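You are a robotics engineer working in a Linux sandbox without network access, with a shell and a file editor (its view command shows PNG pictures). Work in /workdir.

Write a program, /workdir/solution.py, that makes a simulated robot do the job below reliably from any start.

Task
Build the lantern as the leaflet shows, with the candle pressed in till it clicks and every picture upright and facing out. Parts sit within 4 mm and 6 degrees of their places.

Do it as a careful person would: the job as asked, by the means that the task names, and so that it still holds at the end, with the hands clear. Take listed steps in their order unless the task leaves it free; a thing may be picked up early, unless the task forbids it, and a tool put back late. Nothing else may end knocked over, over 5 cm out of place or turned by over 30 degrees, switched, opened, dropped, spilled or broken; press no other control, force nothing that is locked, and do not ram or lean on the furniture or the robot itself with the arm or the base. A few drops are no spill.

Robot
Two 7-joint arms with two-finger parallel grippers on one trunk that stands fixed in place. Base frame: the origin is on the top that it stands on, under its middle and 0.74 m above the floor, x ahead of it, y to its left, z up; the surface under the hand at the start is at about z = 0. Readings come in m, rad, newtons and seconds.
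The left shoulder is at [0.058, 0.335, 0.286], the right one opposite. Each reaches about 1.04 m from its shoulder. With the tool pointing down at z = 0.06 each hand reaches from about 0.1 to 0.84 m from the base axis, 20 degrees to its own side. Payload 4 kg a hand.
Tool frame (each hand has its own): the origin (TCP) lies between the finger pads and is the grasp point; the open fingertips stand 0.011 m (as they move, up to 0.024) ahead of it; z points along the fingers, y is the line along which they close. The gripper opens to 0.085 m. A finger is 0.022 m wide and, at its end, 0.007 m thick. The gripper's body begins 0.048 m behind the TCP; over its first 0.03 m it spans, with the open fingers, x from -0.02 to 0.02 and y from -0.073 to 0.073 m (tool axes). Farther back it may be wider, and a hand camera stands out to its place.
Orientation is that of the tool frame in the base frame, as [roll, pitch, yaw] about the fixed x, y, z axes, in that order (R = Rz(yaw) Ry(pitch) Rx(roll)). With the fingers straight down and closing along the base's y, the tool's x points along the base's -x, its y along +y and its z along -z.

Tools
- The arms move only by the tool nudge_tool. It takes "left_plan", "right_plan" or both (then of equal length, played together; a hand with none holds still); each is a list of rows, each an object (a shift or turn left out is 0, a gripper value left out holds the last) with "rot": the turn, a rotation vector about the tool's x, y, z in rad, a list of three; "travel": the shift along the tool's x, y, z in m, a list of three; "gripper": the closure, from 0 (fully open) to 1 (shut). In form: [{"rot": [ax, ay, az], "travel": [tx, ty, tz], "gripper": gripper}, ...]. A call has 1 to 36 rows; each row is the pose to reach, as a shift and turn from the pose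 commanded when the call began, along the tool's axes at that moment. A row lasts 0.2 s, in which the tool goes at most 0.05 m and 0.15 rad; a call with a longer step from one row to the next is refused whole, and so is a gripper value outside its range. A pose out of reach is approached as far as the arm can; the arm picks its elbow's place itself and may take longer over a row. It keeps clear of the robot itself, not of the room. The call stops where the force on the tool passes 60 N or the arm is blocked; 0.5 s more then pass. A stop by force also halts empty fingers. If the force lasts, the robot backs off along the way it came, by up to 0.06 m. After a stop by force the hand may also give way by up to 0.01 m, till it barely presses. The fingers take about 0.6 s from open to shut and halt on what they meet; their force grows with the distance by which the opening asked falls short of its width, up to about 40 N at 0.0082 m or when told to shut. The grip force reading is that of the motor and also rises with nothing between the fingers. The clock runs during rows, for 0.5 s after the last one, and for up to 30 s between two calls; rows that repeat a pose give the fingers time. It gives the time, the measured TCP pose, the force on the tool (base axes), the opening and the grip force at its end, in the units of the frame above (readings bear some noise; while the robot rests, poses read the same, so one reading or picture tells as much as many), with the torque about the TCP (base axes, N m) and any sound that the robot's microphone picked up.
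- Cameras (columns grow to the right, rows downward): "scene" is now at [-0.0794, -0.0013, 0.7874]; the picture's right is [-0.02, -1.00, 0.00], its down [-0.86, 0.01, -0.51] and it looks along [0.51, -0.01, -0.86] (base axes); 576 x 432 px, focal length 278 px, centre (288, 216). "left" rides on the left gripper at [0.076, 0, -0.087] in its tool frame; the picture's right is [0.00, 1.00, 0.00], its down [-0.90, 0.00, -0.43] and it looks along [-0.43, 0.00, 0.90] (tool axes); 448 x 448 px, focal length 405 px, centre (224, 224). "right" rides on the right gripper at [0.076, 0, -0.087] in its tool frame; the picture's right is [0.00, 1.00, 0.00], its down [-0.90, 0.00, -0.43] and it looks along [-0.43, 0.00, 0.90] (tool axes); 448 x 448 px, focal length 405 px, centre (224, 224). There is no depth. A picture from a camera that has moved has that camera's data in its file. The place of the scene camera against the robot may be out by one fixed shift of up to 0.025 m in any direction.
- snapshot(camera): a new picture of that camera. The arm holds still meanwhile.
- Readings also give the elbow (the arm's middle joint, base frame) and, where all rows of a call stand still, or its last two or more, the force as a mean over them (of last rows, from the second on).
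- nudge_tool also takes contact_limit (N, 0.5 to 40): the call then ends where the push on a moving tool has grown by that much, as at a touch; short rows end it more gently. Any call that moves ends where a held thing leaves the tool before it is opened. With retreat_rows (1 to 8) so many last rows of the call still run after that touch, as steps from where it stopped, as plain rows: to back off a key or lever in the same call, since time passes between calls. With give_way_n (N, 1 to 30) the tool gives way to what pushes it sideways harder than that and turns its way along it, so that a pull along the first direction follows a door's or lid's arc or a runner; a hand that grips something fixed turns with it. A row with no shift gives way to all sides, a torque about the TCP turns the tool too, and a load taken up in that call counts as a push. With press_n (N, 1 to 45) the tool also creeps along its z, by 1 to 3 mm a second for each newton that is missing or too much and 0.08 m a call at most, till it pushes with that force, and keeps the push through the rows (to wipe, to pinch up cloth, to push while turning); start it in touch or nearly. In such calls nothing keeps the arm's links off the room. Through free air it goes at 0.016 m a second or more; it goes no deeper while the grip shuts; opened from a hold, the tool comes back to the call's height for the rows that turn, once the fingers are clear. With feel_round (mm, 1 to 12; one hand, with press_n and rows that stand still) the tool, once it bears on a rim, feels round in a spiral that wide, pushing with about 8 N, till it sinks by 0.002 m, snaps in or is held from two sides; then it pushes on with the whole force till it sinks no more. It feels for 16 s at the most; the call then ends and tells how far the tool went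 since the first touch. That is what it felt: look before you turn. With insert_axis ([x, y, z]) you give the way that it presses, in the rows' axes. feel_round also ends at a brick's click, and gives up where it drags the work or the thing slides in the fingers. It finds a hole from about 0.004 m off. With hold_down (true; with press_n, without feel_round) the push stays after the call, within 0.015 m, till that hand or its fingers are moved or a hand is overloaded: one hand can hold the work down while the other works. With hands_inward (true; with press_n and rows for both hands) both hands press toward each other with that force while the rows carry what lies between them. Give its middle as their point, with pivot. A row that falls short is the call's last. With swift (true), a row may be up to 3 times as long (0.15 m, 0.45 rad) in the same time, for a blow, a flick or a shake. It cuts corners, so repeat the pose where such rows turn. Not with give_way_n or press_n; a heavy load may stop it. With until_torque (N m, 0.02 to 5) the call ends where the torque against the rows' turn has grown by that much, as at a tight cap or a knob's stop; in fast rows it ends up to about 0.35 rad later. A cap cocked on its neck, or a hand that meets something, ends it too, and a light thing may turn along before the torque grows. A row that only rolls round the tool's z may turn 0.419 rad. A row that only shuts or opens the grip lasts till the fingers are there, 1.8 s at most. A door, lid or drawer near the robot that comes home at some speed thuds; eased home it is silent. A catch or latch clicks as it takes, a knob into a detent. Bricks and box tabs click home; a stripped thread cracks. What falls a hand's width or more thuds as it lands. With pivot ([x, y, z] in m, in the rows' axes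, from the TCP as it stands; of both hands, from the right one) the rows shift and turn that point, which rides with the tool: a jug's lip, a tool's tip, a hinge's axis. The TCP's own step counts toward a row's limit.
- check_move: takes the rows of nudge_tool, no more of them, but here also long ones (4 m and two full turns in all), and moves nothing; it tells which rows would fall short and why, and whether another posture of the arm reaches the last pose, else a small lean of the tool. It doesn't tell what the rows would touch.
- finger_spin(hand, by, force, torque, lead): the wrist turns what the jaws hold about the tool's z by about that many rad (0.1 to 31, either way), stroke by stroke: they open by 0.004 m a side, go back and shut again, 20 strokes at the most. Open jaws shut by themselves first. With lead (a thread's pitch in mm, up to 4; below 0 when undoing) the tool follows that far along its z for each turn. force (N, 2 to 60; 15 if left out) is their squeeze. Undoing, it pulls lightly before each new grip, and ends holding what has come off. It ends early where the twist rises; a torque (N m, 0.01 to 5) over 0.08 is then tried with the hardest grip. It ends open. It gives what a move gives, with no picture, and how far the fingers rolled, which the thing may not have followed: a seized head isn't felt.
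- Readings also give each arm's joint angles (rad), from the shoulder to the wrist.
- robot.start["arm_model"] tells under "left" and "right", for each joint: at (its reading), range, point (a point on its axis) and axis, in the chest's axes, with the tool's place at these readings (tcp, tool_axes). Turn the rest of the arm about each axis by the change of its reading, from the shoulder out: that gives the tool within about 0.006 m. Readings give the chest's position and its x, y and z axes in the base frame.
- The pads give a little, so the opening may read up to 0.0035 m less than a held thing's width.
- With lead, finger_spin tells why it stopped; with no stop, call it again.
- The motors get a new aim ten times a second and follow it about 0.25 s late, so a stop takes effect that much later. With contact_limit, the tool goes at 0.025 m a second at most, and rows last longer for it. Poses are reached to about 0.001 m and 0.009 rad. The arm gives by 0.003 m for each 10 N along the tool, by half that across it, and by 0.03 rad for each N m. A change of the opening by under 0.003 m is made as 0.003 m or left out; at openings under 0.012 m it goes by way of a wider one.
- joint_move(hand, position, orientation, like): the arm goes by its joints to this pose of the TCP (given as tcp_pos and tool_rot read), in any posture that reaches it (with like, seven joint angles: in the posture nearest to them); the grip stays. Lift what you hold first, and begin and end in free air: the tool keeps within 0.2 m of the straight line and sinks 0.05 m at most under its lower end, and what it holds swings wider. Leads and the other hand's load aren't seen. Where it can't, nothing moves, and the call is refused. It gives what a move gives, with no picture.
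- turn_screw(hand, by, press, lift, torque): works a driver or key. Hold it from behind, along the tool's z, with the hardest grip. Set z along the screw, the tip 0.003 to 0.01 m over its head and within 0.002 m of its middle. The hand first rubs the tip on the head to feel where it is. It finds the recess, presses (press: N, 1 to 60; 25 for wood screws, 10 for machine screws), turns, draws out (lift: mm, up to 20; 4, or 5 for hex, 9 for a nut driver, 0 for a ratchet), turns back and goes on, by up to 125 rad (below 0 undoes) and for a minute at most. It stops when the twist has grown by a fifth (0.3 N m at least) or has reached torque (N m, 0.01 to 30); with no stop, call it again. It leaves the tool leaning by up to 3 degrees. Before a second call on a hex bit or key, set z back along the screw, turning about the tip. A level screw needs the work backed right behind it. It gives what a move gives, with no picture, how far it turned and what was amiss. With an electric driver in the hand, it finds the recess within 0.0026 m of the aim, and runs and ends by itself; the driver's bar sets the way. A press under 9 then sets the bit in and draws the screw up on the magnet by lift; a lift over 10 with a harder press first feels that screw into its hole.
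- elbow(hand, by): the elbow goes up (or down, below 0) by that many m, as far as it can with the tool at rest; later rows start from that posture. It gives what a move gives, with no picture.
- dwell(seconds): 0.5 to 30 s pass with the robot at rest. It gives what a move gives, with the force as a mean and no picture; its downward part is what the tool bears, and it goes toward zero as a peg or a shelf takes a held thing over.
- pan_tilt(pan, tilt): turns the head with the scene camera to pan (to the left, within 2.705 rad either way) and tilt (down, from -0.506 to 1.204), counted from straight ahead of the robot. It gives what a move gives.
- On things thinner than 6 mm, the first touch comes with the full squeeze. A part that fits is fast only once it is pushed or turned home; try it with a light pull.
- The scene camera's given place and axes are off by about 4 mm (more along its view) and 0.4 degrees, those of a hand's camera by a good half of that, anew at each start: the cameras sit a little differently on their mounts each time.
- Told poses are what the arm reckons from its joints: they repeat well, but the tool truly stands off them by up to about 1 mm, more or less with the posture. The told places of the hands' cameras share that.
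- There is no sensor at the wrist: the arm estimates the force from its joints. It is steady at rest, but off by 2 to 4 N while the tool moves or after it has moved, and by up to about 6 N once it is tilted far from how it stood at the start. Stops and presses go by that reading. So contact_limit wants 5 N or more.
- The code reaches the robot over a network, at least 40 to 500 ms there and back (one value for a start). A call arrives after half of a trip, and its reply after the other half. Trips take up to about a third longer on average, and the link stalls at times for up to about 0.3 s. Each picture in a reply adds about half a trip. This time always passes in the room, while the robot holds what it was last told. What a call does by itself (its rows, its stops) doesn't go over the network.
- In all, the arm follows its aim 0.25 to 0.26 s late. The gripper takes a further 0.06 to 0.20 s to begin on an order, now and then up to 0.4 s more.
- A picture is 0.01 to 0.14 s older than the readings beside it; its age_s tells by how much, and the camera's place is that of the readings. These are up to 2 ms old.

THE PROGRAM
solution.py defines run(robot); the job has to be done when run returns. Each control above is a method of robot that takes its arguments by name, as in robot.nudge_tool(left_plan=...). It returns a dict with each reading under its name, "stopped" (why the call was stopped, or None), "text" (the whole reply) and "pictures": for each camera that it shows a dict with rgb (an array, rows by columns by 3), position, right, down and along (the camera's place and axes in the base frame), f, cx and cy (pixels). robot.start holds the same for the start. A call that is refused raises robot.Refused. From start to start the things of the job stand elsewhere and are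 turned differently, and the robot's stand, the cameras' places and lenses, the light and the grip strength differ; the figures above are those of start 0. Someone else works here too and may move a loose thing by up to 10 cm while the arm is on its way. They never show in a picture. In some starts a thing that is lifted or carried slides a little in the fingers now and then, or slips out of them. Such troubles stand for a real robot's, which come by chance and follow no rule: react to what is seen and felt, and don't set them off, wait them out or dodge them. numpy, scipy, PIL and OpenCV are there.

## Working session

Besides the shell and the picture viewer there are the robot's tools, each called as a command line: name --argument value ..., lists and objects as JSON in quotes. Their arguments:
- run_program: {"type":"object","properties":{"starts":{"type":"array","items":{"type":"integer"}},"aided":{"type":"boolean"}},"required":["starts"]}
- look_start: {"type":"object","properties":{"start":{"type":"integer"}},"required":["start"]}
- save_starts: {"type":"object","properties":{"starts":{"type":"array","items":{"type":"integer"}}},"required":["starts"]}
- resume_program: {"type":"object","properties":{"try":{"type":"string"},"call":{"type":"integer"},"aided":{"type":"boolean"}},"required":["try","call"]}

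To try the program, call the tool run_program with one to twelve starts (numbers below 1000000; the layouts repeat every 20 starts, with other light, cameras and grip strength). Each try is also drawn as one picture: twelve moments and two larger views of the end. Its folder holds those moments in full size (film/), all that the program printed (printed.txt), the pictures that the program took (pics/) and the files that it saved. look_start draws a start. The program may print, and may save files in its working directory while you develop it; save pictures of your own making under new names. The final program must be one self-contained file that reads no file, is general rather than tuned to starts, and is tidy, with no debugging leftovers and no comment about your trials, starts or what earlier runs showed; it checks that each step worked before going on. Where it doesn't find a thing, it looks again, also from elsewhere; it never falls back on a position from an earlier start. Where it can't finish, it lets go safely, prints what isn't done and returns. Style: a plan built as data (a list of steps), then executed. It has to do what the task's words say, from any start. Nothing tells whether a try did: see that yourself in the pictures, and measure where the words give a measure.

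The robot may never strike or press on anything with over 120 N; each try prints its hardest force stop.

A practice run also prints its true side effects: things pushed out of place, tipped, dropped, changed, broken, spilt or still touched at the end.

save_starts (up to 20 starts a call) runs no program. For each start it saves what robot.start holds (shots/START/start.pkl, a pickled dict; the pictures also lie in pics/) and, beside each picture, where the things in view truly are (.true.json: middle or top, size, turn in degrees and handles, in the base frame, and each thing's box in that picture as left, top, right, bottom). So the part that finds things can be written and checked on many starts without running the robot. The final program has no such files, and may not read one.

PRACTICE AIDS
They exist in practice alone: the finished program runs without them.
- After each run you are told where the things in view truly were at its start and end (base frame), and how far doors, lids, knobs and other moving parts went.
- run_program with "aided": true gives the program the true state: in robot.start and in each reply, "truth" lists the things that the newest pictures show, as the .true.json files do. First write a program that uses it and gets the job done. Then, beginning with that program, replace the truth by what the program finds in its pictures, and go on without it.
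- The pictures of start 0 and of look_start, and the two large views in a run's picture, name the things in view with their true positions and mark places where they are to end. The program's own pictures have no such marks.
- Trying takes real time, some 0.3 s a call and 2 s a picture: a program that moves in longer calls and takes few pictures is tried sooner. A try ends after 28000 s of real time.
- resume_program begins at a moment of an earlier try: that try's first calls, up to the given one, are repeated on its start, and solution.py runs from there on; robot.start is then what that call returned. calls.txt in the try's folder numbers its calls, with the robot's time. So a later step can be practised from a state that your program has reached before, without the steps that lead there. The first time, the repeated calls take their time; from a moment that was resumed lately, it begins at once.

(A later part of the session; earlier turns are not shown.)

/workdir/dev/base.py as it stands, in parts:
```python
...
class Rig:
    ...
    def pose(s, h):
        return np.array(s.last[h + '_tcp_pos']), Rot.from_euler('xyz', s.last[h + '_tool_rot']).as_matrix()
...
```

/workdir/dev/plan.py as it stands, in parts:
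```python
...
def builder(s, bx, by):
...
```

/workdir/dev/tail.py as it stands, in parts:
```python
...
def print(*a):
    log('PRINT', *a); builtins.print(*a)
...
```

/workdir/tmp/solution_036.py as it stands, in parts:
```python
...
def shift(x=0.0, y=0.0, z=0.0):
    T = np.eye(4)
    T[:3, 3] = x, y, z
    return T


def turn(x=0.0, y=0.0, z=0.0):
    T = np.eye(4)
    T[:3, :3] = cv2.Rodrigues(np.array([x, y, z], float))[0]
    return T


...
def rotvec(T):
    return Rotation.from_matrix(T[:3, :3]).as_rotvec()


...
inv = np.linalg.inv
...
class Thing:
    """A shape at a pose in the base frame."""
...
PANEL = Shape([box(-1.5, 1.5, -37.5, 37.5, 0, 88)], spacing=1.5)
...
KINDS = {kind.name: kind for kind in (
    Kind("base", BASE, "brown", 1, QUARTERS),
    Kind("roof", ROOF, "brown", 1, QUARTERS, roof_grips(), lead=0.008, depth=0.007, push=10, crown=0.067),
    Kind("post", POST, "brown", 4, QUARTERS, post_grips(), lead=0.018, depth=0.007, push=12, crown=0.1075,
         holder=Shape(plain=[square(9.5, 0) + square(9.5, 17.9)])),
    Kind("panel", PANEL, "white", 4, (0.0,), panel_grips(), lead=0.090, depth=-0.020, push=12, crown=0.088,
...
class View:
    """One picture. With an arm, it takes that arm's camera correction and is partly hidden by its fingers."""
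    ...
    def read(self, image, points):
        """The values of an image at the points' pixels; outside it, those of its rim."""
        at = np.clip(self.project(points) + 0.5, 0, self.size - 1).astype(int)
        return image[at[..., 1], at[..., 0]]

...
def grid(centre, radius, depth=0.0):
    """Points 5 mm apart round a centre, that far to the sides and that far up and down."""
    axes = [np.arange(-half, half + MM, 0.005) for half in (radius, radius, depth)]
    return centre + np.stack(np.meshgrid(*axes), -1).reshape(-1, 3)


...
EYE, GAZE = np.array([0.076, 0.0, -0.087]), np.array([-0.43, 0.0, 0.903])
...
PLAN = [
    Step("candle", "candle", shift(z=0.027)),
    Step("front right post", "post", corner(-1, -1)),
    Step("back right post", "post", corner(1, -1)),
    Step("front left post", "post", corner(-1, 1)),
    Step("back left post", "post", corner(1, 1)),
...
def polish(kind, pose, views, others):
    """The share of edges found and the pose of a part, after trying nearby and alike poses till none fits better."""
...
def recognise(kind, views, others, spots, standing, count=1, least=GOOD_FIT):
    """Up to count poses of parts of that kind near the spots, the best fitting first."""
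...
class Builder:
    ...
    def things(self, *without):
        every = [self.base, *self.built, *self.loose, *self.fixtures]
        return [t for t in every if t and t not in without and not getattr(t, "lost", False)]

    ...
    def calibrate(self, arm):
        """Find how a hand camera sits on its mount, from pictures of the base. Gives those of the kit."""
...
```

run_program --starts '[200,201,202,203,204,205]'

```text
start 200: the program ran to its end; ended at 595 s after 290 calls; force stops 0; side effects: none; picture: runs/036_start200/film.png
truly, at the start (base frame, m): grooved post middle [0.275, 0.225, 0.062], turned -90.0 degrees; grooved post middle [0.275, 0.3, 0.062], turned -90.0 degrees; grooved post middle [0.395, 0.225, 0.062], turned -90.0 degrees; grooved post middle [0.395, 0.3, 0.062], turned -90.0 degrees; picture panel middle [0.266, -0.2, 0.052], turned -90.0 degrees; picture panel middle [0.267, -0.325, 0.052], turned -90.0 degrees; picture panel middle [0.396, -0.2, 0.052], turned -90.0 degrees; picture panel middle [0.397, -0.325, 0.052], turned -90.0 degrees; lantern roof middle [0.415, 0.12, 0.042], turned -90.0 degrees; electric candle middle [0.26, 0.1, 0.035], turned -90.0 degrees; lantern leaflet middle [0.633, -0.043, 0.133], turned -89.0 degrees; lantern base middle [0.335, -0.04, 0.025], turned -90.0 degrees; lantern kit board middle [0.345, -0.04, 0.013], turned -90.0 degrees
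truly, at the end (base frame, m): grooved post middle [0.293, -0.082, 0.07], turned -90.0 degrees; grooved post middle [0.293, 0.002, 0.07], turned 180.0 degrees; picture panel middle [0.293, -0.04, 0.078], turned -90.0 degrees; lantern roof middle [0.335, -0.041, 0.15], turned 180.0 degrees; lantern base middle [0.335, -0.04, 0.025], turned -90.0 degrees; lantern kit board middle [0.345, -0.04, 0.013], turned -90.0 degrees; lantern leaflet middle [0.633, -0.043, 0.133], turned -89.0 degrees
The lantern is built.

start 201: the program ran to its end; ended at 1820 s after 619 calls; force stops 0; side effects: none; picture: runs/036_start201/film.png
truly, at the start (base frame, m): grooved post middle [0.275, 0.275, 0.062], turned -90.0 degrees; grooved post middle [0.275, 0.35, 0.062], turned -90.0 degrees; grooved post middle [0.395, 0.275, 0.062], turned -90.0 degrees; grooved post middle [0.395, 0.35, 0.062], turned -90.0 degrees; picture panel middle [0.266, -0.15, 0.052], turned -90.0 degrees; picture panel middle [0.266, -0.275, 0.052], turned -90.0 degrees; picture panel middle [0.396, -0.15, 0.052], turned -90.0 degrees; picture panel middle [0.396, -0.275, 0.052], turned -90.0 degrees; lantern roof middle [0.415, 0.17, 0.042], turned -90.0 degrees; electric candle middle [0.26, 0.15, 0.035], turned -90.0 degrees; lantern leaflet middle [0.633, -0.027, 0.133], turned -90.0 degrees; lantern base middle [0.335, 0.01, 0.025], turned -90.0 degrees; lantern kit board middle [0.345, 0.01, 0.013], turned -90.0 degrees
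truly, at the end (base frame, m): grooved post middle [0.292, -0.031, 0.07], turned -90.0 degrees; grooved post middle [0.292, 0.053, 0.07], turned -90.0 degrees; grooved post middle [0.376, -0.031, 0.07], turned 90.0 degrees; grooved post middle [0.376, 0.053, 0.07], turned -180.0 degrees; picture panel middle [0.334, 0.052, 0.078], turned -180.0 degrees; picture panel middle [0.21, -0.159, 0.01], turned -5.0 degrees; picture panel middle [0.376, 0.01, 0.078], turned 90.0 degrees; picture panel middle [0.334, -0.031, 0.078], turned 0.0 degrees; lantern roof middle [0.415, 0.17, 0.042], turned -90.0 degrees; electric candle middle [0.334, 0.011, 0.061], turned -135.0 degrees; lantern base middle [0.334, 0.011, 0.025], turned -90.0 degrees; lantern kit board middle [0.345, 0.01, 0.013], turned -90.0 degrees; lantern leaflet middle [0.633, -0.027, 0.133], turned -90.0 degrees
front left post: the post slipped out of the left hand.
front panel: the panel slipped out of the right hand.
front panel: no hand could get at the panel.
front panel: no hand could get at the panel.
front panel: no hand could get at the panel.
front panel: no hand could get at the panel.
front panel: no hand could get at the panel.
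front panel: no hand could get at the panel.
front panel: the fingers missed the panel.
front panel: the fingers missed the panel.
front panel: the fingers missed the panel.
front panel: the fingers missed the panel.
front panel: the fingers missed the panel.
Stopped: front panel failed 12 times. Not done: front panel, roof.

start 202: the program ran to its end; ended at 608 s after 282 calls; force stops 0; side effects: none; picture: runs/036_start202/film.png
truly, at the start (base frame, m): grooved post middle [0.225, 0.225, 0.062], turned -90.0 degrees; grooved post middle [0.225, 0.3, 0.062], turned -90.0 degrees; grooved post middle [0.345, 0.225, 0.062], turned -90.0 degrees; grooved post middle [0.345, 0.3, 0.062], turned -90.0 degrees; picture panel middle [0.216, -0.2, 0.052], turned -90.0 degrees; picture panel middle [0.217, -0.325, 0.052], turned -90.0 degrees; picture panel middle [0.346, -0.2, 0.052], turned -90.0 degrees; picture panel middle [0.347, -0.325, 0.052], turned -90.0 degrees; lantern roof middle [0.365, 0.12, 0.042], turned -90.0 degrees; electric candle middle [0.21, 0.1, 0.035], turned -90.0 degrees; lantern leaflet middle [0.583, -0.06, 0.133], turned -88.0 degrees; lantern base middle [0.285, -0.04, 0.025], turned -90.0 degrees; lantern kit board middle [0.295, -0.04, 0.013], turned -90.0 degrees
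truly, at the end (base frame, m): grooved post middle [0.243, -0.082, 0.07], turned -90.0 degrees; grooved post middle [0.243, 0.003, 0.07], turned -180.0 degrees; picture panel middle [0.243, -0.04, 0.078], turned -90.0 degrees; lantern roof middle [0.286, -0.039, 0.15], turned -180.0 degrees; lantern base middle [0.285, -0.04, 0.025], turned -90.0 degrees; lantern kit board middle [0.295, -0.04, 0.013], turned -90.0 degrees; lantern leaflet middle [0.583, -0.06, 0.133], turned -88.0 degrees
The lantern is built.

start 203: the program ran to its end; ended at 640 s after 300 calls; force stops 0; side effects: none; picture: runs/036_start203/film.png
truly, at the start (base frame, m): grooved post middle [0.275, 0.125, 0.062], turned -90.0 degrees; grooved post middle [0.275, 0.2, 0.062], turned -90.0 degrees; grooved post middle [0.395, 0.125, 0.062], turned -90.0 degrees; grooved post middle [0.395, 0.2, 0.062], turned -90.0 degrees; picture panel middle [0.267, -0.3, 0.052], turned -90.0 degrees; picture panel middle [0.267, -0.425, 0.052], turned -90.0 degrees; picture panel middle [0.397, -0.3, 0.052], turned -90.0 degrees; picture panel middle [0.397, -0.425, 0.052], turned -90.0 degrees; lantern roof middle [0.415, 0.02, 0.042], turned -90.0 degrees; electric candle middle [0.26, 0.0, 0.035], turned -90.0 degrees; lantern leaflet middle [0.638, -0.144, 0.133], turned -90.0 degrees; lantern base middle [0.335, -0.14, 0.025], turned -90.0 degrees; lantern kit board middle [0.345, -0.14, 0.013], turned -90.0 degrees
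truly, at the end (base frame, m): grooved post middle [0.293, -0.098, 0.07], turned 180.0 degrees; grooved post middle [0.293, -0.182, 0.07], turned -90.0 degrees; picture panel middle [0.293, -0.14, 0.078], turned -90.0 degrees; lantern roof middle [0.335, -0.141, 0.15], turned -180.0 degrees
The lantern is built.

start 204: the program ran to its end; ended at 618 s after 282 calls; force stops 0; side effects: none; picture: runs/036_start204/film.png
truly, at the start (base frame, m): grooved post middle [0.225, 0.225, 0.062], turned -90.0 degrees; grooved post middle [0.225, 0.3, 0.062], turned -90.0 degrees; grooved post middle [0.345, 0.225, 0.062], turned -90.0 degrees; grooved post middle [0.345, 0.3, 0.062], turned -90.0 degrees; picture panel middle [0.216, -0.2, 0.052], turned -90.0 degrees; picture panel middle [0.216, -0.325, 0.052], turned -90.0 degrees; picture panel middle [0.346, -0.2, 0.052], turned -90.0 degrees; picture panel middle [0.346, -0.325, 0.052], turned -90.0 degrees; lantern roof middle [0.365, 0.12, 0.042], turned -90.0 degrees; electric candle middle [0.21, 0.1, 0.035], turned -90.0 degrees; lantern leaflet middle [0.581, -0.07, 0.133], turned -92.0 degrees; lantern base middle [0.285, -0.04, 0.025], turned -90.0 degrees; lantern kit board middle [0.295, -0.04, 0.013], turned -90.0 degrees
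truly, at the end (base frame, m): grooved post middle [0.243, 0.002, 0.07], turned -180.0 degrees; grooved post middle [0.243, -0.082, 0.07], turned -90.0 degrees; picture panel middle [0.243, -0.04, 0.078], turned -90.0 degrees; lantern roof middle [0.285, -0.041, 0.15], turned 180.0 degrees; lantern base middle [0.285, -0.04, 0.025], turned -90.0 degrees; lantern kit board middle [0.295, -0.04, 0.013], turned -90.0 degrees; lantern leaflet middle [0.581, -0.07, 0.133], turned -92.0 degrees
The lantern is built.

start 205: the program ran to its end; ended at 784 s after 342 calls; force stops 0; side effects: none; picture: runs/036_start205/film.png
truly, at the start (base frame, m): grooved post middle [0.225, 0.225, 0.062], turned -90.0 degrees; grooved post middle [0.225, 0.3, 0.062], turned -90.0 degrees; grooved post middle [0.345, 0.225, 0.062], turned -90.0 degrees; grooved post middle [0.345, 0.3, 0.062], turned -90.0 degrees; picture panel middle [0.216, -0.2, 0.052], turned -90.0 degrees; picture panel middle [0.216, -0.325, 0.052], turned -90.0 degrees; picture panel middle [0.346, -0.2, 0.052], turned -90.0 degrees; picture panel middle [0.346, -0.325, 0.052], turned -90.0 degrees; lantern roof middle [0.365, 0.12, 0.042], turned -90.0 degrees; electric candle middle [0.21, 0.1, 0.035], turned -90.0 degrees; lantern leaflet middle [0.559, -0.098, 0.133], turned -90.0 degrees; lantern base middle [0.285, -0.04, 0.025], turned -90.0 degrees; lantern kit board middle [0.295, -0.04, 0.013], turned -90.0 degrees
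truly, at the end (base frame, m): grooved post middle [0.243, -0.082, 0.07], turned -90.0 degrees; grooved post middle [0.243, 0.002, 0.07], turned 180.0 degrees; picture panel middle [0.243, -0.041, 0.078], turned -90.0 degrees; lantern roof middle [0.285, -0.04, 0.15], turned -180.0 degrees; lantern base middle [0.285, -0.04, 0.025], turned -90.0 degrees; lantern kit board middle [0.295, -0.04, 0.013], turned -90.0 degrees
front panel: the panel slipped out of the left hand.
The lantern is built.
```

View /workdir/runs/036_start201/film.png

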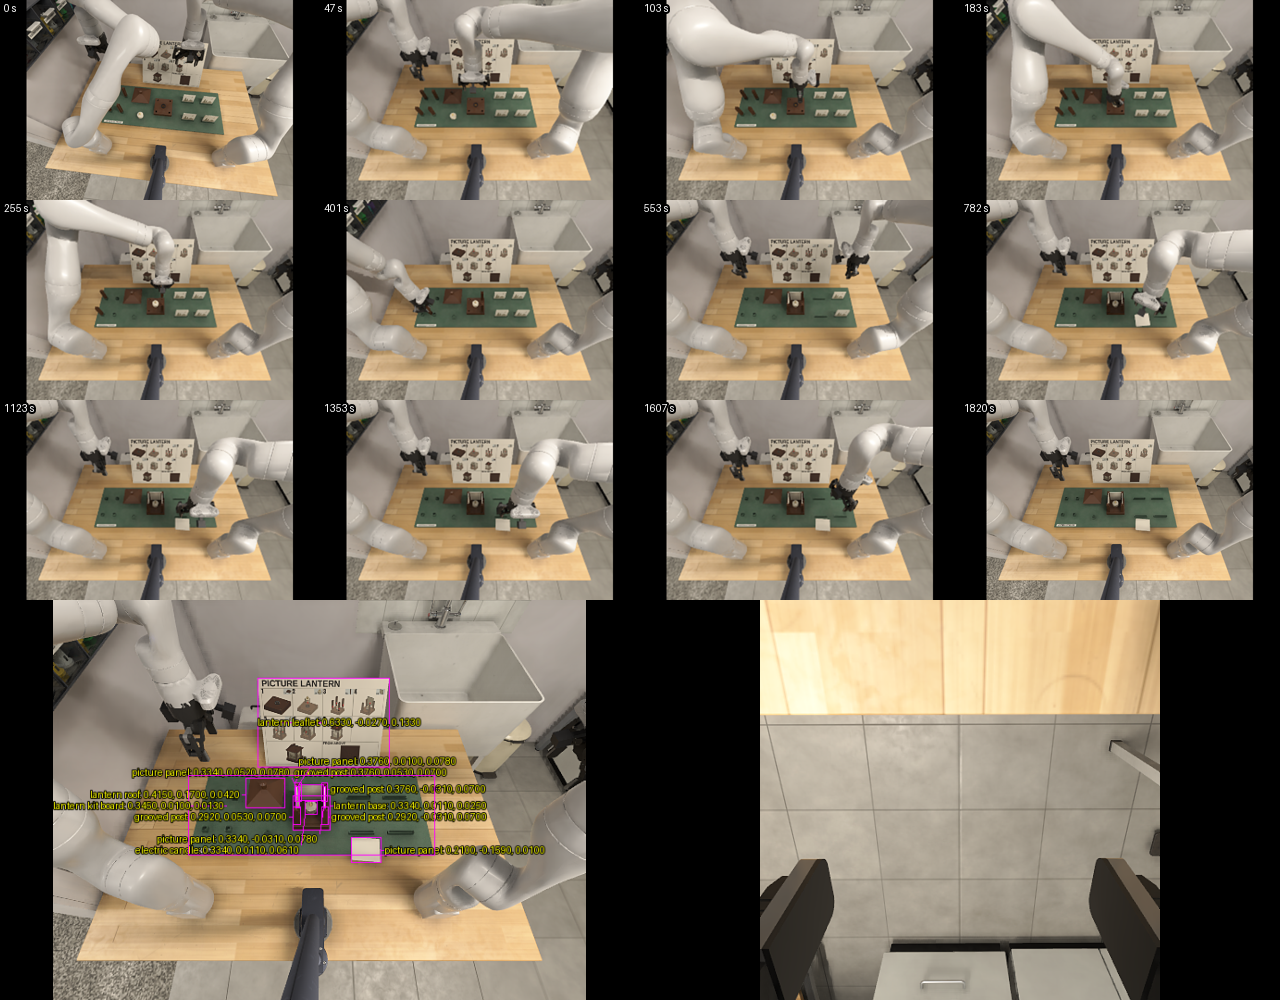

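```bash
cd /workdir; cat dev/pics.py; ls runs/036_start201; ls runs/036_start201/pics | wc -l; sed -n 1,5p runs/036_start201/calls.txt | cut -c1-300; grep -n "left the tool\|stopped" runs/036_start201/calls.txt | cut -c1-260 | tail -50
```

```text
import sys, os
from PIL import Image, ImageDraw
S = int(os.environ.get('S', 320)); C = int(os.environ.get('C', 4)); ims = []
for a in sys.argv[1:]:
    if 'start' in a: d = f'/workdir/runs/{a}/pics/'; continue
    f = next(x for x in os.listdir(d) if x.startswith(a + '_') and x.endswith('png'))
    im = Image.open(d + f).convert('RGB').resize((S, S)); ImageDraw.Draw(im).text((4, 4), d[-13:-6] + ' ' + f, fill=(255, 0, 255)); ims.append(im)
W = Image.new('RGB', (C * S, -(-len(ims) // C) * S))
for i, im in enumerate(ims): W.paste(im, (i % C * S, i // C * S))
W.save('/workdir/tmp/z.png')
calls.txt
film
film.png
pics
printed.txt
solution.py
282
1 3.5 s joint_move
2 14.6 s joint_move
3 15.9 s pan_tilt
4 16.1 s snapshot
5 24.7 s joint_move
```

```bash
cd /workdir && awk '{printf "%s:%s:%s ", $1, $2, substr($4,1,5)} END{print ""}' runs/036_start201/calls.txt | tr ' ' '\n' | sed -n '300,620p' | tr '\n' ' ' | fold -w 220; ls runs/036_start201/pics | grep png | tr '\n' ' ' | fold -w 220; cat dev/mkstate.py dev/resume.py
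```

```text
300:724.9:nudge 301:726.0:nudge 302:727.1:nudge 303:728.1:nudge 304:729.2:nudge 305:730.3:nudge 306:731.4:nudge 307:732.4:nudge 308:733.5:nudge 309:734.6:nudge 310:735.7:nudge 311:736.8:nudge 312:739.2:nudge 313:743.6:jo
int 314:749.5:joint 315:750.4:nudge 316:750.5:snaps 317:754.9:nudge 318:756.2:nudge 319:756.4:snaps 320:760.6:nudge 321:760.7:snaps 322:781.5:joint 323:782.6:nudge 324:782.8:snaps 325:787.0:nudge 326:787.2:snaps 327:791.
4:nudge 328:791.5:snaps 329:822.9:nudge 330:837.1:joint 331:840.2:joint 332:841.1:nudge 333:843.0:nudge 334:845.9:nudge 335:846.9:nudge 336:848.0:nudge 337:849.1:nudge 338:850.1:nudge 339:851.2:nudge 340:852.3:nudge 341:
853.3:nudge 342:854.4:nudge 343:855.5:nudge 344:856.5:nudge 345:857.6:nudge 346:858.7:nudge 347:860.9:nudge 348:865.1:joint 349:871.0:joint 350:871.9:nudge 351:872.1:snaps 352:876.5:nudge 353:878.5:nudge 354:878.7:snaps 
355:882.1:nudge 356:882.3:snaps 357:903.2:joint 358:904.5:nudge 359:904.7:snaps 360:909.0:nudge 361:909.1:snaps 362:913.4:nudge 363:913.5:snaps 364:936.7:nudge 365:949.4:joint 366:952.7:joint 367:953.6:nudge 368:955.7:nu
dge 369:958.5:nudge 370:959.6:nudge 371:960.7:nudge 372:962.3:nudge 373:964.5:nudge 374:968.7:joint 375:974.8:joint 376:975.7:nudge 377:975.8:snaps 378:980.2:nudge 379:982.3:nudge 380:982.5:snaps 381:985.9:nudge 382:986.
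0:snaps 383:1008.9:joint 384:1010.1:nudge 385:1010.3:snaps 386:1014.5:nudge 387:1014.7:snaps 388:1018.9:nudge 389:1019.0:snaps 390:1040.0:nudge 391:1052.8:joint 392:1056.2:joint 393:1057.1:nudge 394:1059.2:nudge 395:1062
.4:nudge 396:1063.3:nudge 397:1064.3:nudge 398:1065.4:nudge 399:1066.5:nudge 400:1067.5:nudge 401:1068.6:nudge 402:1069.7:nudge 403:1070.8:nudge 404:1071.9:nudge 405:1072.9:nudge 406:1074.0:nudge 407:1075.0:nudge 408:107
6.1:nudge 409:1078.4:nudge 410:1082.6:joint 411:1088.7:joint 412:1089.5:nudge 413:1089.7:snaps 414:1094.1:nudge 415:1096.2:nudge 416:1096.4:snaps 417:1099.8:nudge 418:1099.9:snaps 419:1123.2:joint 420:1124.5:nudge 421:11
24.6:snaps 422:1128.8:nudge 423:1129.0:snaps 424:1133.2:nudge 425:1133.4:snaps 426:1152.5:nudge 427:1165.3:joint 428:1168.8:joint 429:1169.6:nudge 430:1171.7:nudge 431:1174.9:nudge 432:1175.8:nudge 433:1176.8:nudge 434:1
177.9:nudge 435:1179.0:nudge 436:1180.0:nudge 437:1181.1:nudge 438:1182.3:nudge 439:1183.3:nudge 440:1184.4:nudge 441:1185.5:nudge 442:1186.5:nudge 443:1187.6:nudge 444:1188.7:nudge 445:1191.0:nudge 446:1195.5:joint 447:
1201.6:joint 448:1202.4:nudge 449:1202.6:snaps 450:1207.0:nudge 451:1209.1:nudge 452:1209.2:snaps 453:1212.7:nudge 454:1212.8:snaps 455:1233.9:joint 456:1235.2:nudge 457:1235.4:snaps 458:1239.6:nudge 459:1239.7:snaps 460
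:1243.9:nudge 461:1244.1:snaps 462:1270.5:nudge 463:1283.3:joint 464:1286.8:joint 465:1287.7:nudge 466:1289.8:nudge 467:1293.0:nudge 468:1293.8:nudge 469:1294.9:nudge 470:1296.0:nudge 471:1297.0:nudge 472:1298.1:nudge 47
3:1299.2:nudge 474:1300.3:nudge 475:1301.3:nudge 476:1302.4:nudge 477:1303.5:nudge 478:1304.6:nudge 479:1305.6:nudge 480:1306.8:nudge 481:1309.1:nudge 482:1313.5:joint 483:1319.8:joint 484:1320.6:nudge 485:1320.8:snaps 4
86:1325.2:nudge 487:1327.3:nudge 488:1327.4:snaps 489:1330.8:nudge 490:1331.0:snaps 491:1353.1:joint 492:1354.3:nudge 493:1354.5:snaps 494:1358.7:nudge 495:1358.9:snaps 496:1363.1:nudge 497:1363.2:snaps 498:1382.9:nudge 
499:1395.7:joint 500:1399.5:joint 501:1400.9:nudge 502:1402.6:nudge 503:1403.7:nudge 504:1403.9:snaps 505:1405.1:nudge 506:1407.7:nudge 507:1408.6:nudge 508:1409.7:nudge 509:1411.5:nudge 510:1416.0:joint 511:1422.1:joint
 512:1422.9:nudge 513:1423.1:snaps 514:1427.7:nudge 515:1429.8:nudge 516:1429.9:snaps 517:1433.3:nudge 518:1433.5:snaps 519:1456.7:joint 520:1458.0:nudge 521:1458.1:snaps 522:1462.3:nudge 523:1462.5:snaps 524:1466.7:nudg
e 525:1466.9:snaps 526:1486.7:nudge 527:1499.5:joint 528:1512.2:joint 529:1513.0:nudge 530:1514.7:nudge 531:1515.9:nudge 532:1516.1:snaps 533:1517.4:nudge 534:1519.9:nudge 535:1520.7:nudge 536:1521.8:nudge 537:1523.8:nud
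ge 538:1537.3:joint 539:1543.4:joint 540:1544.3:nudge 541:1544.4:snaps 542:1548.8:nudge 543:1550.9:nudge 544:1551.1:snaps 545:1554.5:nudge 546:1554.7:snaps 547:1577.9:joint 548:1579.1:nudge 549:1579.3:snaps 550:1583.5:nu
dge 551:1583.7:snaps 552:1587.9:nudge 553:1588.0:snaps 554:1607.1:nudge 555:1614.2:joint 556:1615.1:nudge 557:1616.8:nudge 558:1617.9:nudge 559:1618.0:snaps 560:1619.3:nudge 561:1621.8:nudge 562:1622.7:nudge 563:1623.8:n
udge 564:1625.6:nudge 565:1631.1:joint 566:1632.0:nudge 567:1632.2:snaps 568:1636.6:nudge 569:1638.6:nudge 570:1638.8:snaps 571:1642.2:nudge 572:1642.4:snaps 573:1665.4:joint 574:1666.7:nudge 575:1666.8:snaps 576:1671.0:
nudge 577:1671.2:snaps 578:1675.4:nudge 579:1675.6:snaps 580:1696.2:nudge 581:1709.0:joint 582:1712.9:joint 583:1713.8:nudge 584:1715.5:nudge 585:1716.5:nudge 586:1716.7:snaps 587:1718.0:nudge 588:1720.6:nudge 589:1721.4
:nudge 590:1722.5:nudge 591:1724.4:nudge 592:1728.9:joint 593:1735.0:joint 594:1735.9:nudge 595:1736.1:snaps 596:1740.5:nudge 597:1742.5:nudge 598:1742.7:snaps 599:1746.1:nudge 600:1746.3:snaps 601:1767.4:joint 602:1768.
7:nudge 603:1768.9:snaps 604:1773.2:nudge 605:1773.4:snaps 606:1777.6:nudge 607:1777.7:snaps 608:1795.0:nudge 609:1801.8:joint 610:1802.7:nudge 611:1804.4:nudge 612:1805.5:nudge 613:1805.6:snaps 614:1806.9:nudge 615:1809
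.5:nudge 616:1810.3:nudge 617:1811.4:nudge 618:1813.5:nudge 619:1820.3:joint  000_left.png 000_right.png 000_scene.png 005_scene.png 009_right.png 013_right.png 019_right.png 021_right.png 024_right.png 026_right.png 032_right.png 035_right.png 037_right.png 042_left.png 045_left.png 047_left.png 
050_left.png 055_left.png 057_left.png 060_left.png 066_left.png 073_left.png 075_left.png 077_left.png 085_left.png 092_left.png 099_left.png 101_left.png 104_left.png 111_left.png 118_left.png 125_left.png 128_left.png
 131_left.png 138_left.png 145_left.png 152_left.png 159_left.png 161_left.png 163_left.png 167_left.png 169_left.png 171_left.png 178_left.png 185_left.png 187_left.png 189_left.png 196_left.png 203_left.png 209_left.pn
g 211_left.png 214_left.png 221_left.png 229_right.png 235_right.png 238_right.png 240_right.png 248_right.png 254_right.png 261_right.png 263_right.png 265_right.png 272_right.png 279_right.png 285_right.png 287_right.p
ng 289_right.png 297_right.png 303_right.png 308_right.png 316_left.png 318_left.png 320_left.png 326_right.png 328_right.png 330_right.png 356_right.png 359_right.png 361_right.png 365_right.png 367_right.png 369_right.
png 394_right.png 397_right.png 399_right.png 402_right.png 404_right.png 406_right.png 421_right.png 424_right.png 426_right.png 430_right.png 432_right.png 434_right.png 459_right.png 462_right.png 464_right.png 468_ri
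ght.png 470_right.png 472_right.png 497_right.png 500_right.png 502_right.png 505_right.png 507_right.png 509_right.png 534_right.png 537_right.png 539_right.png 543_right.png 545_right.png 547_right.png 554_left.png 563
_right.png 567_right.png 569_right.png 572_right.png 574_right.png 576_right.png 584_left.png 593_right.png 596_right.png 598_right.png 601_right.png 603_right.png 605_right.png 612_right.png 620_right.png 623_right.png 
625_right.png 628_right.png 630_right.png 632_right.png 640_left.png 649_right.png 652_right.png 654_right.png 657_right.png 659_right.png 661_right.png 668_right.png # python dev/mkstate.py RUN VIEW KIND -> dev/state.py : the builder's knowledge at that view, one part of KIND lost
exec(open('/workdir/dev/situ.py').read().split("if __name__ == '__main__':\n  for run")[0])
run, n, kind = sys.argv[1:4]
b, L = situation(run, n); s = int(run.split('start')[1]) % 20
start = pickle.load(open(f'/workdir/shots/{s}/start.pkl', 'rb'))
mounts = {m[0]: b.P(m[1], m[2]).tolist() for m in re.findall(r'calib (\w+) \[(.*?)\] r\[(.*?)\]', L)}
a, c = re.findall(r'found \w+ ' + n + r' \S+ \[(.*?)\] r\[(.*?)\]', L)[0]
nm = lambda t: next(k for k, x in KINDS.items() if x.shape is t.shape or x.holder is t.shape)
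S = dict(start={k: start[k] for k in ('arm_model', 'chest position', 'chest axes')}, mounts=mounts, board=b.board.pose.tolist(), base=b.base.pose.tolist(),
         fix=[(nm(t), t.pose.tolist()) for t in b.fixtures], built=[(nm(t), t.pose.tolist()) for t in b.built], loose=[(nm(t), t.pose.tolist()) for t in b.loose], lost=(kind, b.P(a, c).tolist()))
open('/workdir/dev/state.py', 'w').write('\nSTATE = ' + repr(S).replace('array', 'np.array') + '\n')
print(len(b.built), len(b.loose))

def restore(robot):
    robot.start.update(STATE['start']); A = np.array
    b = Builder(robot); _S['b'] = b; _S['link'] = b.link
    for arm in b.arms: arm.mount = A(STATE['mounts'][arm.name])
    b.note_board(A(STATE['board'])); b.base = Thing(BASE, A(STATE['base']), 'brown')
    b.fixtures = [Thing(KINDS[k].holder, A(T)) for k, T in STATE['fix']]
    b.built = [Thing(KINDS[k].shape, A(T), KINDS[k].colour) for k, T in STATE['built']]
    b.loose = [Part(KINDS[k].shape, A(T), KINDS[k].colour, KINDS[k]) for k, T in STATE['loose']]
    k, T = STATE['lost']; part = Part(KINDS[k].shape, A(T), KINDS[k].colour, KINDS[k], lost=True); b.loose.append(part)
    step = next(s for s in PLAN if s.kind == k and not any(norm((t.pose - b.base.pose @ s.seat)[:3, 3]) < 0.005 for t in b.built))
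    b.clear_hands()
    return b, part, step
def _run(robot):
    b, part, step = restore(robot)
    try: b.persist(step.name, lambda: b.place(part, step)); print('DONE', step.name)
    except Stuck as e: print(e)
ATTEMPTS = 5
```

```bash
cd /workdir && python dev/pics.py 036_start201 330 365 402 430 468 505 543 554 584 612 640 668
```

```text
(no output)
```

View /workdir/tmp/z.png

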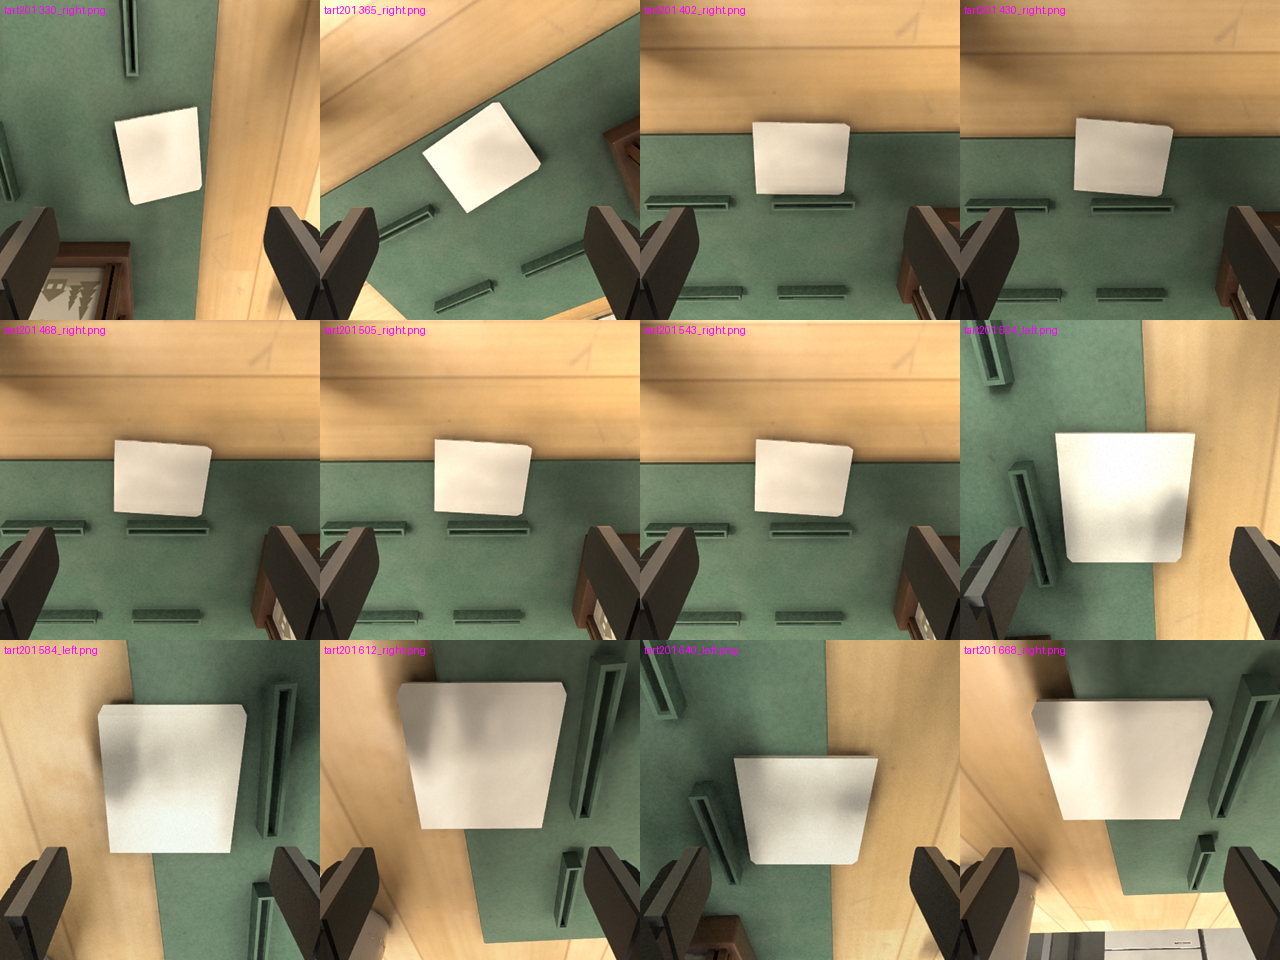

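```bash
cd /workdir && cat > solution.py <<'EOF'
def run(robot):
    print(robot.start["text"])
    for c in ("left", "right", "scene"):
        robot.snapshot(camera=c)
    print(robot.dwell(seconds=1.0)["text"])
EOF
cat runs/036_start201/pics/554_left.json; cat dev/situ.py
```

```text
{"position": [0.2023, -0.246, 0.1635], "right": [-0.9967, 0.0816, -0.0003], "down": [0.0736, 0.9003, 0.429], "along": [0.0353, 0.4275, -0.9033], "f": 405.4, "cx": 224.0, "cy": 224.0, "age_s": 0.109}import re, sys
exec(open('/workdir/dev/plan.py').read().split("if __name__")[0])
def situation(run, n):
    d = f'/workdir/runs/{run}'; L = open(d + '/log.txt').read()
    r = pickle.load(open(f'{d}/v_{n}.pkl', 'rb'))
    s = int(run.split('start')[1]) % 20
    b = Builder(NS(start=pickle.load(open(f'/workdir/shots/{s}/start.pkl', 'rb'))))
    m = re.findall(r'board \[(.*?)\] r\[(.*?)\]', L)[-1]
    P = lambda a, c: shift(*np.array(a.split(), float) * MM) @ turn(*np.array(c.split(), float))
    b.note_board(P(*m)); b.P = P
    for k, T in r['things']:
        if k == 'base': b.base = Thing(BASE, T, 'brown')
        elif k != 'fix':
            K = KINDS[k]
            if norm((T - b.base.pose)[:2, 3]) < 0.07 and T[2, 2] > 0.999: b.built.append(Thing(K.shape, T, K.colour))
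            else: b.loose.append(Part(K.shape, T, K.colour, K))
    ref = builder(s, *b.board.pose[:2, 3]); b.fixtures = ref.fixtures
    return b, L
def show(c, part):
    if not c: return 'NONE'
    T = part.pose @ c.grip.pose
    return f"{c.arm.name} {'PASS' if c.seat is None else 'direct'} lean {lean(T):.2f} head {heading(T):.1f} glean {lean(c.grip.pose):.2f} w {c.grip.width} cost {c.grip.cost:.2f} at {np.round(c.grip.pose[:3,3]*1000)}"
if __name__ == '__main__':
  for run in sys.argv[1:]:
    L = open(f'/workdir/runs/{run}/log.txt').read(); last = None
    for kind, n, a, c, ori in re.findall(r'found (\w+) (\d+) \S+ \[(.*?)\] r\[(.*?)\] up .*? (True|False)', L):
        b, _ = situation(run, n); K = KINDS[kind]
        part = Part(K.shape, b.P(a, c), K.colour, K, oriented=ori == 'True')
        if last is not None and norm(last - part.middle) < 0.008: continue
        last = part.middle
        b.loose.append(part)
        step = next((s for s in PLAN if s.kind == kind and not any(norm((t.pose - b.base.pose @ s.seat)[:3, 3]) < 0.005 for t in b.built)))
        t = time.time(); ch = b.choose(part, step)
        print(run, n, kind, np.round(part.middle * 1000), 'up', np.round(part.pose[:3, 2], 2), ori, step.name, '->', show(ch, part), round(time.time() - t, 1), flush=True)
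```

resume_program --try "036_start201" --call 507 --aided true

```text
start 201: the program ran to its end; ended at 1411 s after 4 calls; force stops 0; side effects: lantern board is still touched; picture: runs/037_start201/film.png
truly, at the start (base frame, m): grooved post middle [0.275, 0.275, 0.062], turned -90.0 degrees; grooved post middle [0.275, 0.35, 0.062], turned -90.0 degrees; grooved post middle [0.395, 0.275, 0.062], turned -90.0 degrees; grooved post middle [0.395, 0.35, 0.062], turned -90.0 degrees; picture panel middle [0.266, -0.15, 0.052], turned -90.0 degrees; picture panel middle [0.266, -0.275, 0.052], turned -90.0 degrees; picture panel middle [0.396, -0.15, 0.052], turned -90.0 degrees; picture panel middle [0.396, -0.275, 0.052], turned -90.0 degrees; lantern roof middle [0.415, 0.17, 0.042], turned -90.0 degrees; electric candle middle [0.26, 0.15, 0.035], turned -90.0 degrees; lantern leaflet middle [0.633, -0.027, 0.133], turned -90.0 degrees; lantern base middle [0.335, 0.01, 0.025], turned -90.0 degrees; lantern kit board middle [0.345, 0.01, 0.013], turned -90.0 degrees
truly, at the end (base frame, m): grooved post middle [0.292, -0.031, 0.07], turned -90.0 degrees; grooved post middle [0.292, 0.053, 0.07], turned -90.0 degrees; grooved post middle [0.376, -0.031, 0.07], turned 90.0 degrees; grooved post middle [0.376, 0.053, 0.07], turned -180.0 degrees; picture panel middle [0.334, 0.052, 0.078], turned -180.0 degrees; picture panel middle [0.21, -0.159, 0.01], turned -5.0 degrees; picture panel middle [0.376, 0.01, 0.078], turned 90.0 degrees; lantern roof middle [0.415, 0.17, 0.042], turned -90.0 degrees; electric candle middle [0.334, 0.011, 0.061], turned -135.0 degrees; lantern base middle [0.334, 0.011, 0.025], turned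 -90.0 degrees; lantern kit board middle [0.345, 0.01, 0.013], turned -90.0 degrees; lantern leaflet middle [0.633, -0.027, 0.133], turned -90.0 degrees
time_s: 1408.6
left_tcp_pos: [0.2105, -0.1709, 0.0272]
left_tool_rot: [-3.136, 0.002, -1.66]
left_wrist_force: [-0.1, 0.2, 3.9]
left_mean force: [-0.6, 0.13, 3.42]
left_ft_torque: [-0.37, -0.41, 0.06]
left_grip_width: 0.0844
left_grasp_force: 1.3
left_joint angles: [1.271, 0.833, -0.014, 1.569, 0.024, 0.74, 0.361]
left_elbow: [0.1569, 0.0341, 0.5689]
right_tcp_pos: [0.2999, -0.5798, 0.2996]
right_tool_rot: [3.138, -0.002, 1.567]
right_wrist_force: [1.5, 2.6, -0.2]
right_mean force: [1.43, 2.55, -0.1]
right_ft_torque: [-0.34, 0.2, 0.04]
right_grip_width: 0.0847
right_grasp_force: 0.1
right_joint angles: [-0.721, 0.108, 0.105, 1.77, -0.016, 1.264, 2.396]
right_elbow: [0.091, -0.3651, 0.7042]
left joints allow a turn about the tool's z of: [3.491, -3.84]
chest position: [0.0, 0.0001, 0.2858]
chest axes: [[1.0, 0.0, 0.0], [0.0, 1.0, 0.0], [0.0, 0.0, 1.0]]
head pan, tilt: [0.0, 1.052]
time_s: 1411.1
left_tcp_pos: [0.2105, -0.1709, 0.0272]
left_tool_rot: [-3.136, 0.002, -1.66]
left_wrist_force: [-0.1, 0.1, 3.9]
left_mean force: [-0.1, 0.16, 3.84]
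left_ft_torque: [-0.35, -0.42, 0.05]
left_grip_width: 0.0844
left_grasp_force: 0.8
left_joint angles: [1.271, 0.833, -0.014, 1.569, 0.024, 0.74, 0.361]
left_elbow: [0.1569, 0.0341, 0.5689]
right_tcp_pos: [0.2999, -0.5798, 0.2996]
right_tool_rot: [3.138, -0.002, 1.567]
right_wrist_force: [1.4, 2.6, -0.1]
right_mean force: [1.42, 2.56, -0.06]
right_ft_torque: [-0.34, 0.18, 0.05]
right_grip_width: 0.0847
right_grasp_force: 0.1
right_joint angles: [-0.721, 0.108, 0.105, 1.77, -0.016, 1.264, 2.396]
right_elbow: [0.091, -0.3651, 0.7042]
chest position: [0.0, 0.0001, 0.2858]
chest axes: [[1.0, 0.0, 0.0], [0.0, 1.0, 0.0], [0.0, 0.0, 1.0]]
head pan, tilt: [0.0, 1.052]
```

```bash
cd /workdir && cp tmp/solution_036.py solution.py && cat > dev/tidy.py <<'EOF'
# offline views from a tidy run's pictures
import json, os, sys
from PIL import Image
exec(open('/workdir/dev/plan.py').read().split("if __name__")[0])
CAM = shift(*EYE) @ turn(*rotvec(np.array([[0, 1, 0], [-0.903, 0, -0.43], [-0.43, 0, 0.903]]).T))
class FakeArm:
    def __init__(s, real): s.real = real
    mount = property(lambda s: s.real.mount)
def load(run, n, b, opening=0.085):
    d = f'/workdir/runs/{run}/pics/'; f = next(x for x in os.listdir(d) if x.startswith(f'{n:03d}_') and x.endswith('png'))
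    p = json.load(open(d + f[:-3] + 'json')); p['rgb'] = np.array(Image.open(d + f).convert('RGB'))
    a = FakeArm(next(x for x in b.arms if x.name in f)); a.opening = opening
    a.tool = shift(*p['position']) @ turn(*rotvec(np.array([p[k] for k in ('right', 'down', 'along')]).T)) @ inv(CAM)
    return View(p, a)
def calibrated(run, bx, by, right, left):
    b = builder(int(run.split('start')[1]) % 20, bx, by); b.base.pose = b.base.pose @ shift(0, 0, 0)
    for arm, ns in zip(b.arms, (right, left)):
        q = [[load(run, n, b) for n in ns[:4]], [load(run, n, b) for n in ns[4:]]]
        b.look_round = lambda *a, **k: q.pop(0)
        b.calibrate(arm)
    del b.look_round
    return b
EOF
cat > tmp/r201.py <<'EOF'
exec(open('/workdir/dev/tidy.py').read())
run = '036_start201'
b = calibrated(run, .345, .01, (19, 21, 24, 26, 32, 35, 37), (42, 45, 47, 50, 55, 57, 60))
print([ (a.mount[:3,3]*1000, rotvec(a.mount)) for a in b.arms], b.base.pose[:3, 3])
b.loose = [p for p in b.loose if p.kind.name == 'roof']
b.built = [Thing(KINDS[s.kind].shape, b.base.pose @ s.seat, KINDS[s.kind].colour) for s in PLAN[:8]]
K = KINDS['panel']; out = []
for ns in ((326, 328, 330), (365, 367, 369), (402, 404, 406), (430, 432, 434), (468, 470, 472), (505, 507, 509), (543, 545, 547)):
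    vs = [load(run, n, b) for n in ns]
    P = recognise(K, vs, b.things(), grid(np.array([0.23, -0.12, 0.02]), 0.08, 0.02), False, 1, 0.2)[0]
    s, P = polish(K, P, vs, b.things()); out.append(P)
    print(ns, round(s, 2), Thing(PANEL, P).middle * 1000, 'long', P[:3, 2], flush=True)
pickle.dump(dict(poses=out, mounts={a.name: a.mount for a in b.arms}, base=b.base.pose), open('/workdir/tmp/r201.pkl', 'wb'))
EOF
python tmp/r201.py
```

```text
[(array([-0.31 , -0.523,  3.458]), array([-0.002, -0.   ,  0.005])), (array([-4.461, -1.769,  2.301]), array([-0.001, -0.   ,  0.001]))] [0.336 0.011 0.008]
(326, 328, 330) 0.82 [ 239.848 -157.361   19.104] long [-0.114  0.993 -0.035]
(365, 367, 369) 0.75 [ 237.619 -157.93    18.254] long [-0.091  0.995 -0.03 ]
(402, 404, 406) 0.82 [ 219.883 -162.573    9.413] long [-0.022 -1.     0.003]
(430, 432, 434) 0.82 [ 214.666 -161.306    9.582] long [ 0.099  0.995 -0.002]
(468, 470, 472) 0.8 [ 213.159 -157.6      9.795] long [-0.077 -0.997  0.003]
(505, 507, 509) 0.81 [ 211.641 -157.504    9.674] long [ 0.074  0.997 -0.001]
(543, 545, 547) 0.78 [ 209.812 -159.487    9.749] long [ 0.086  0.996 -0.001]
```

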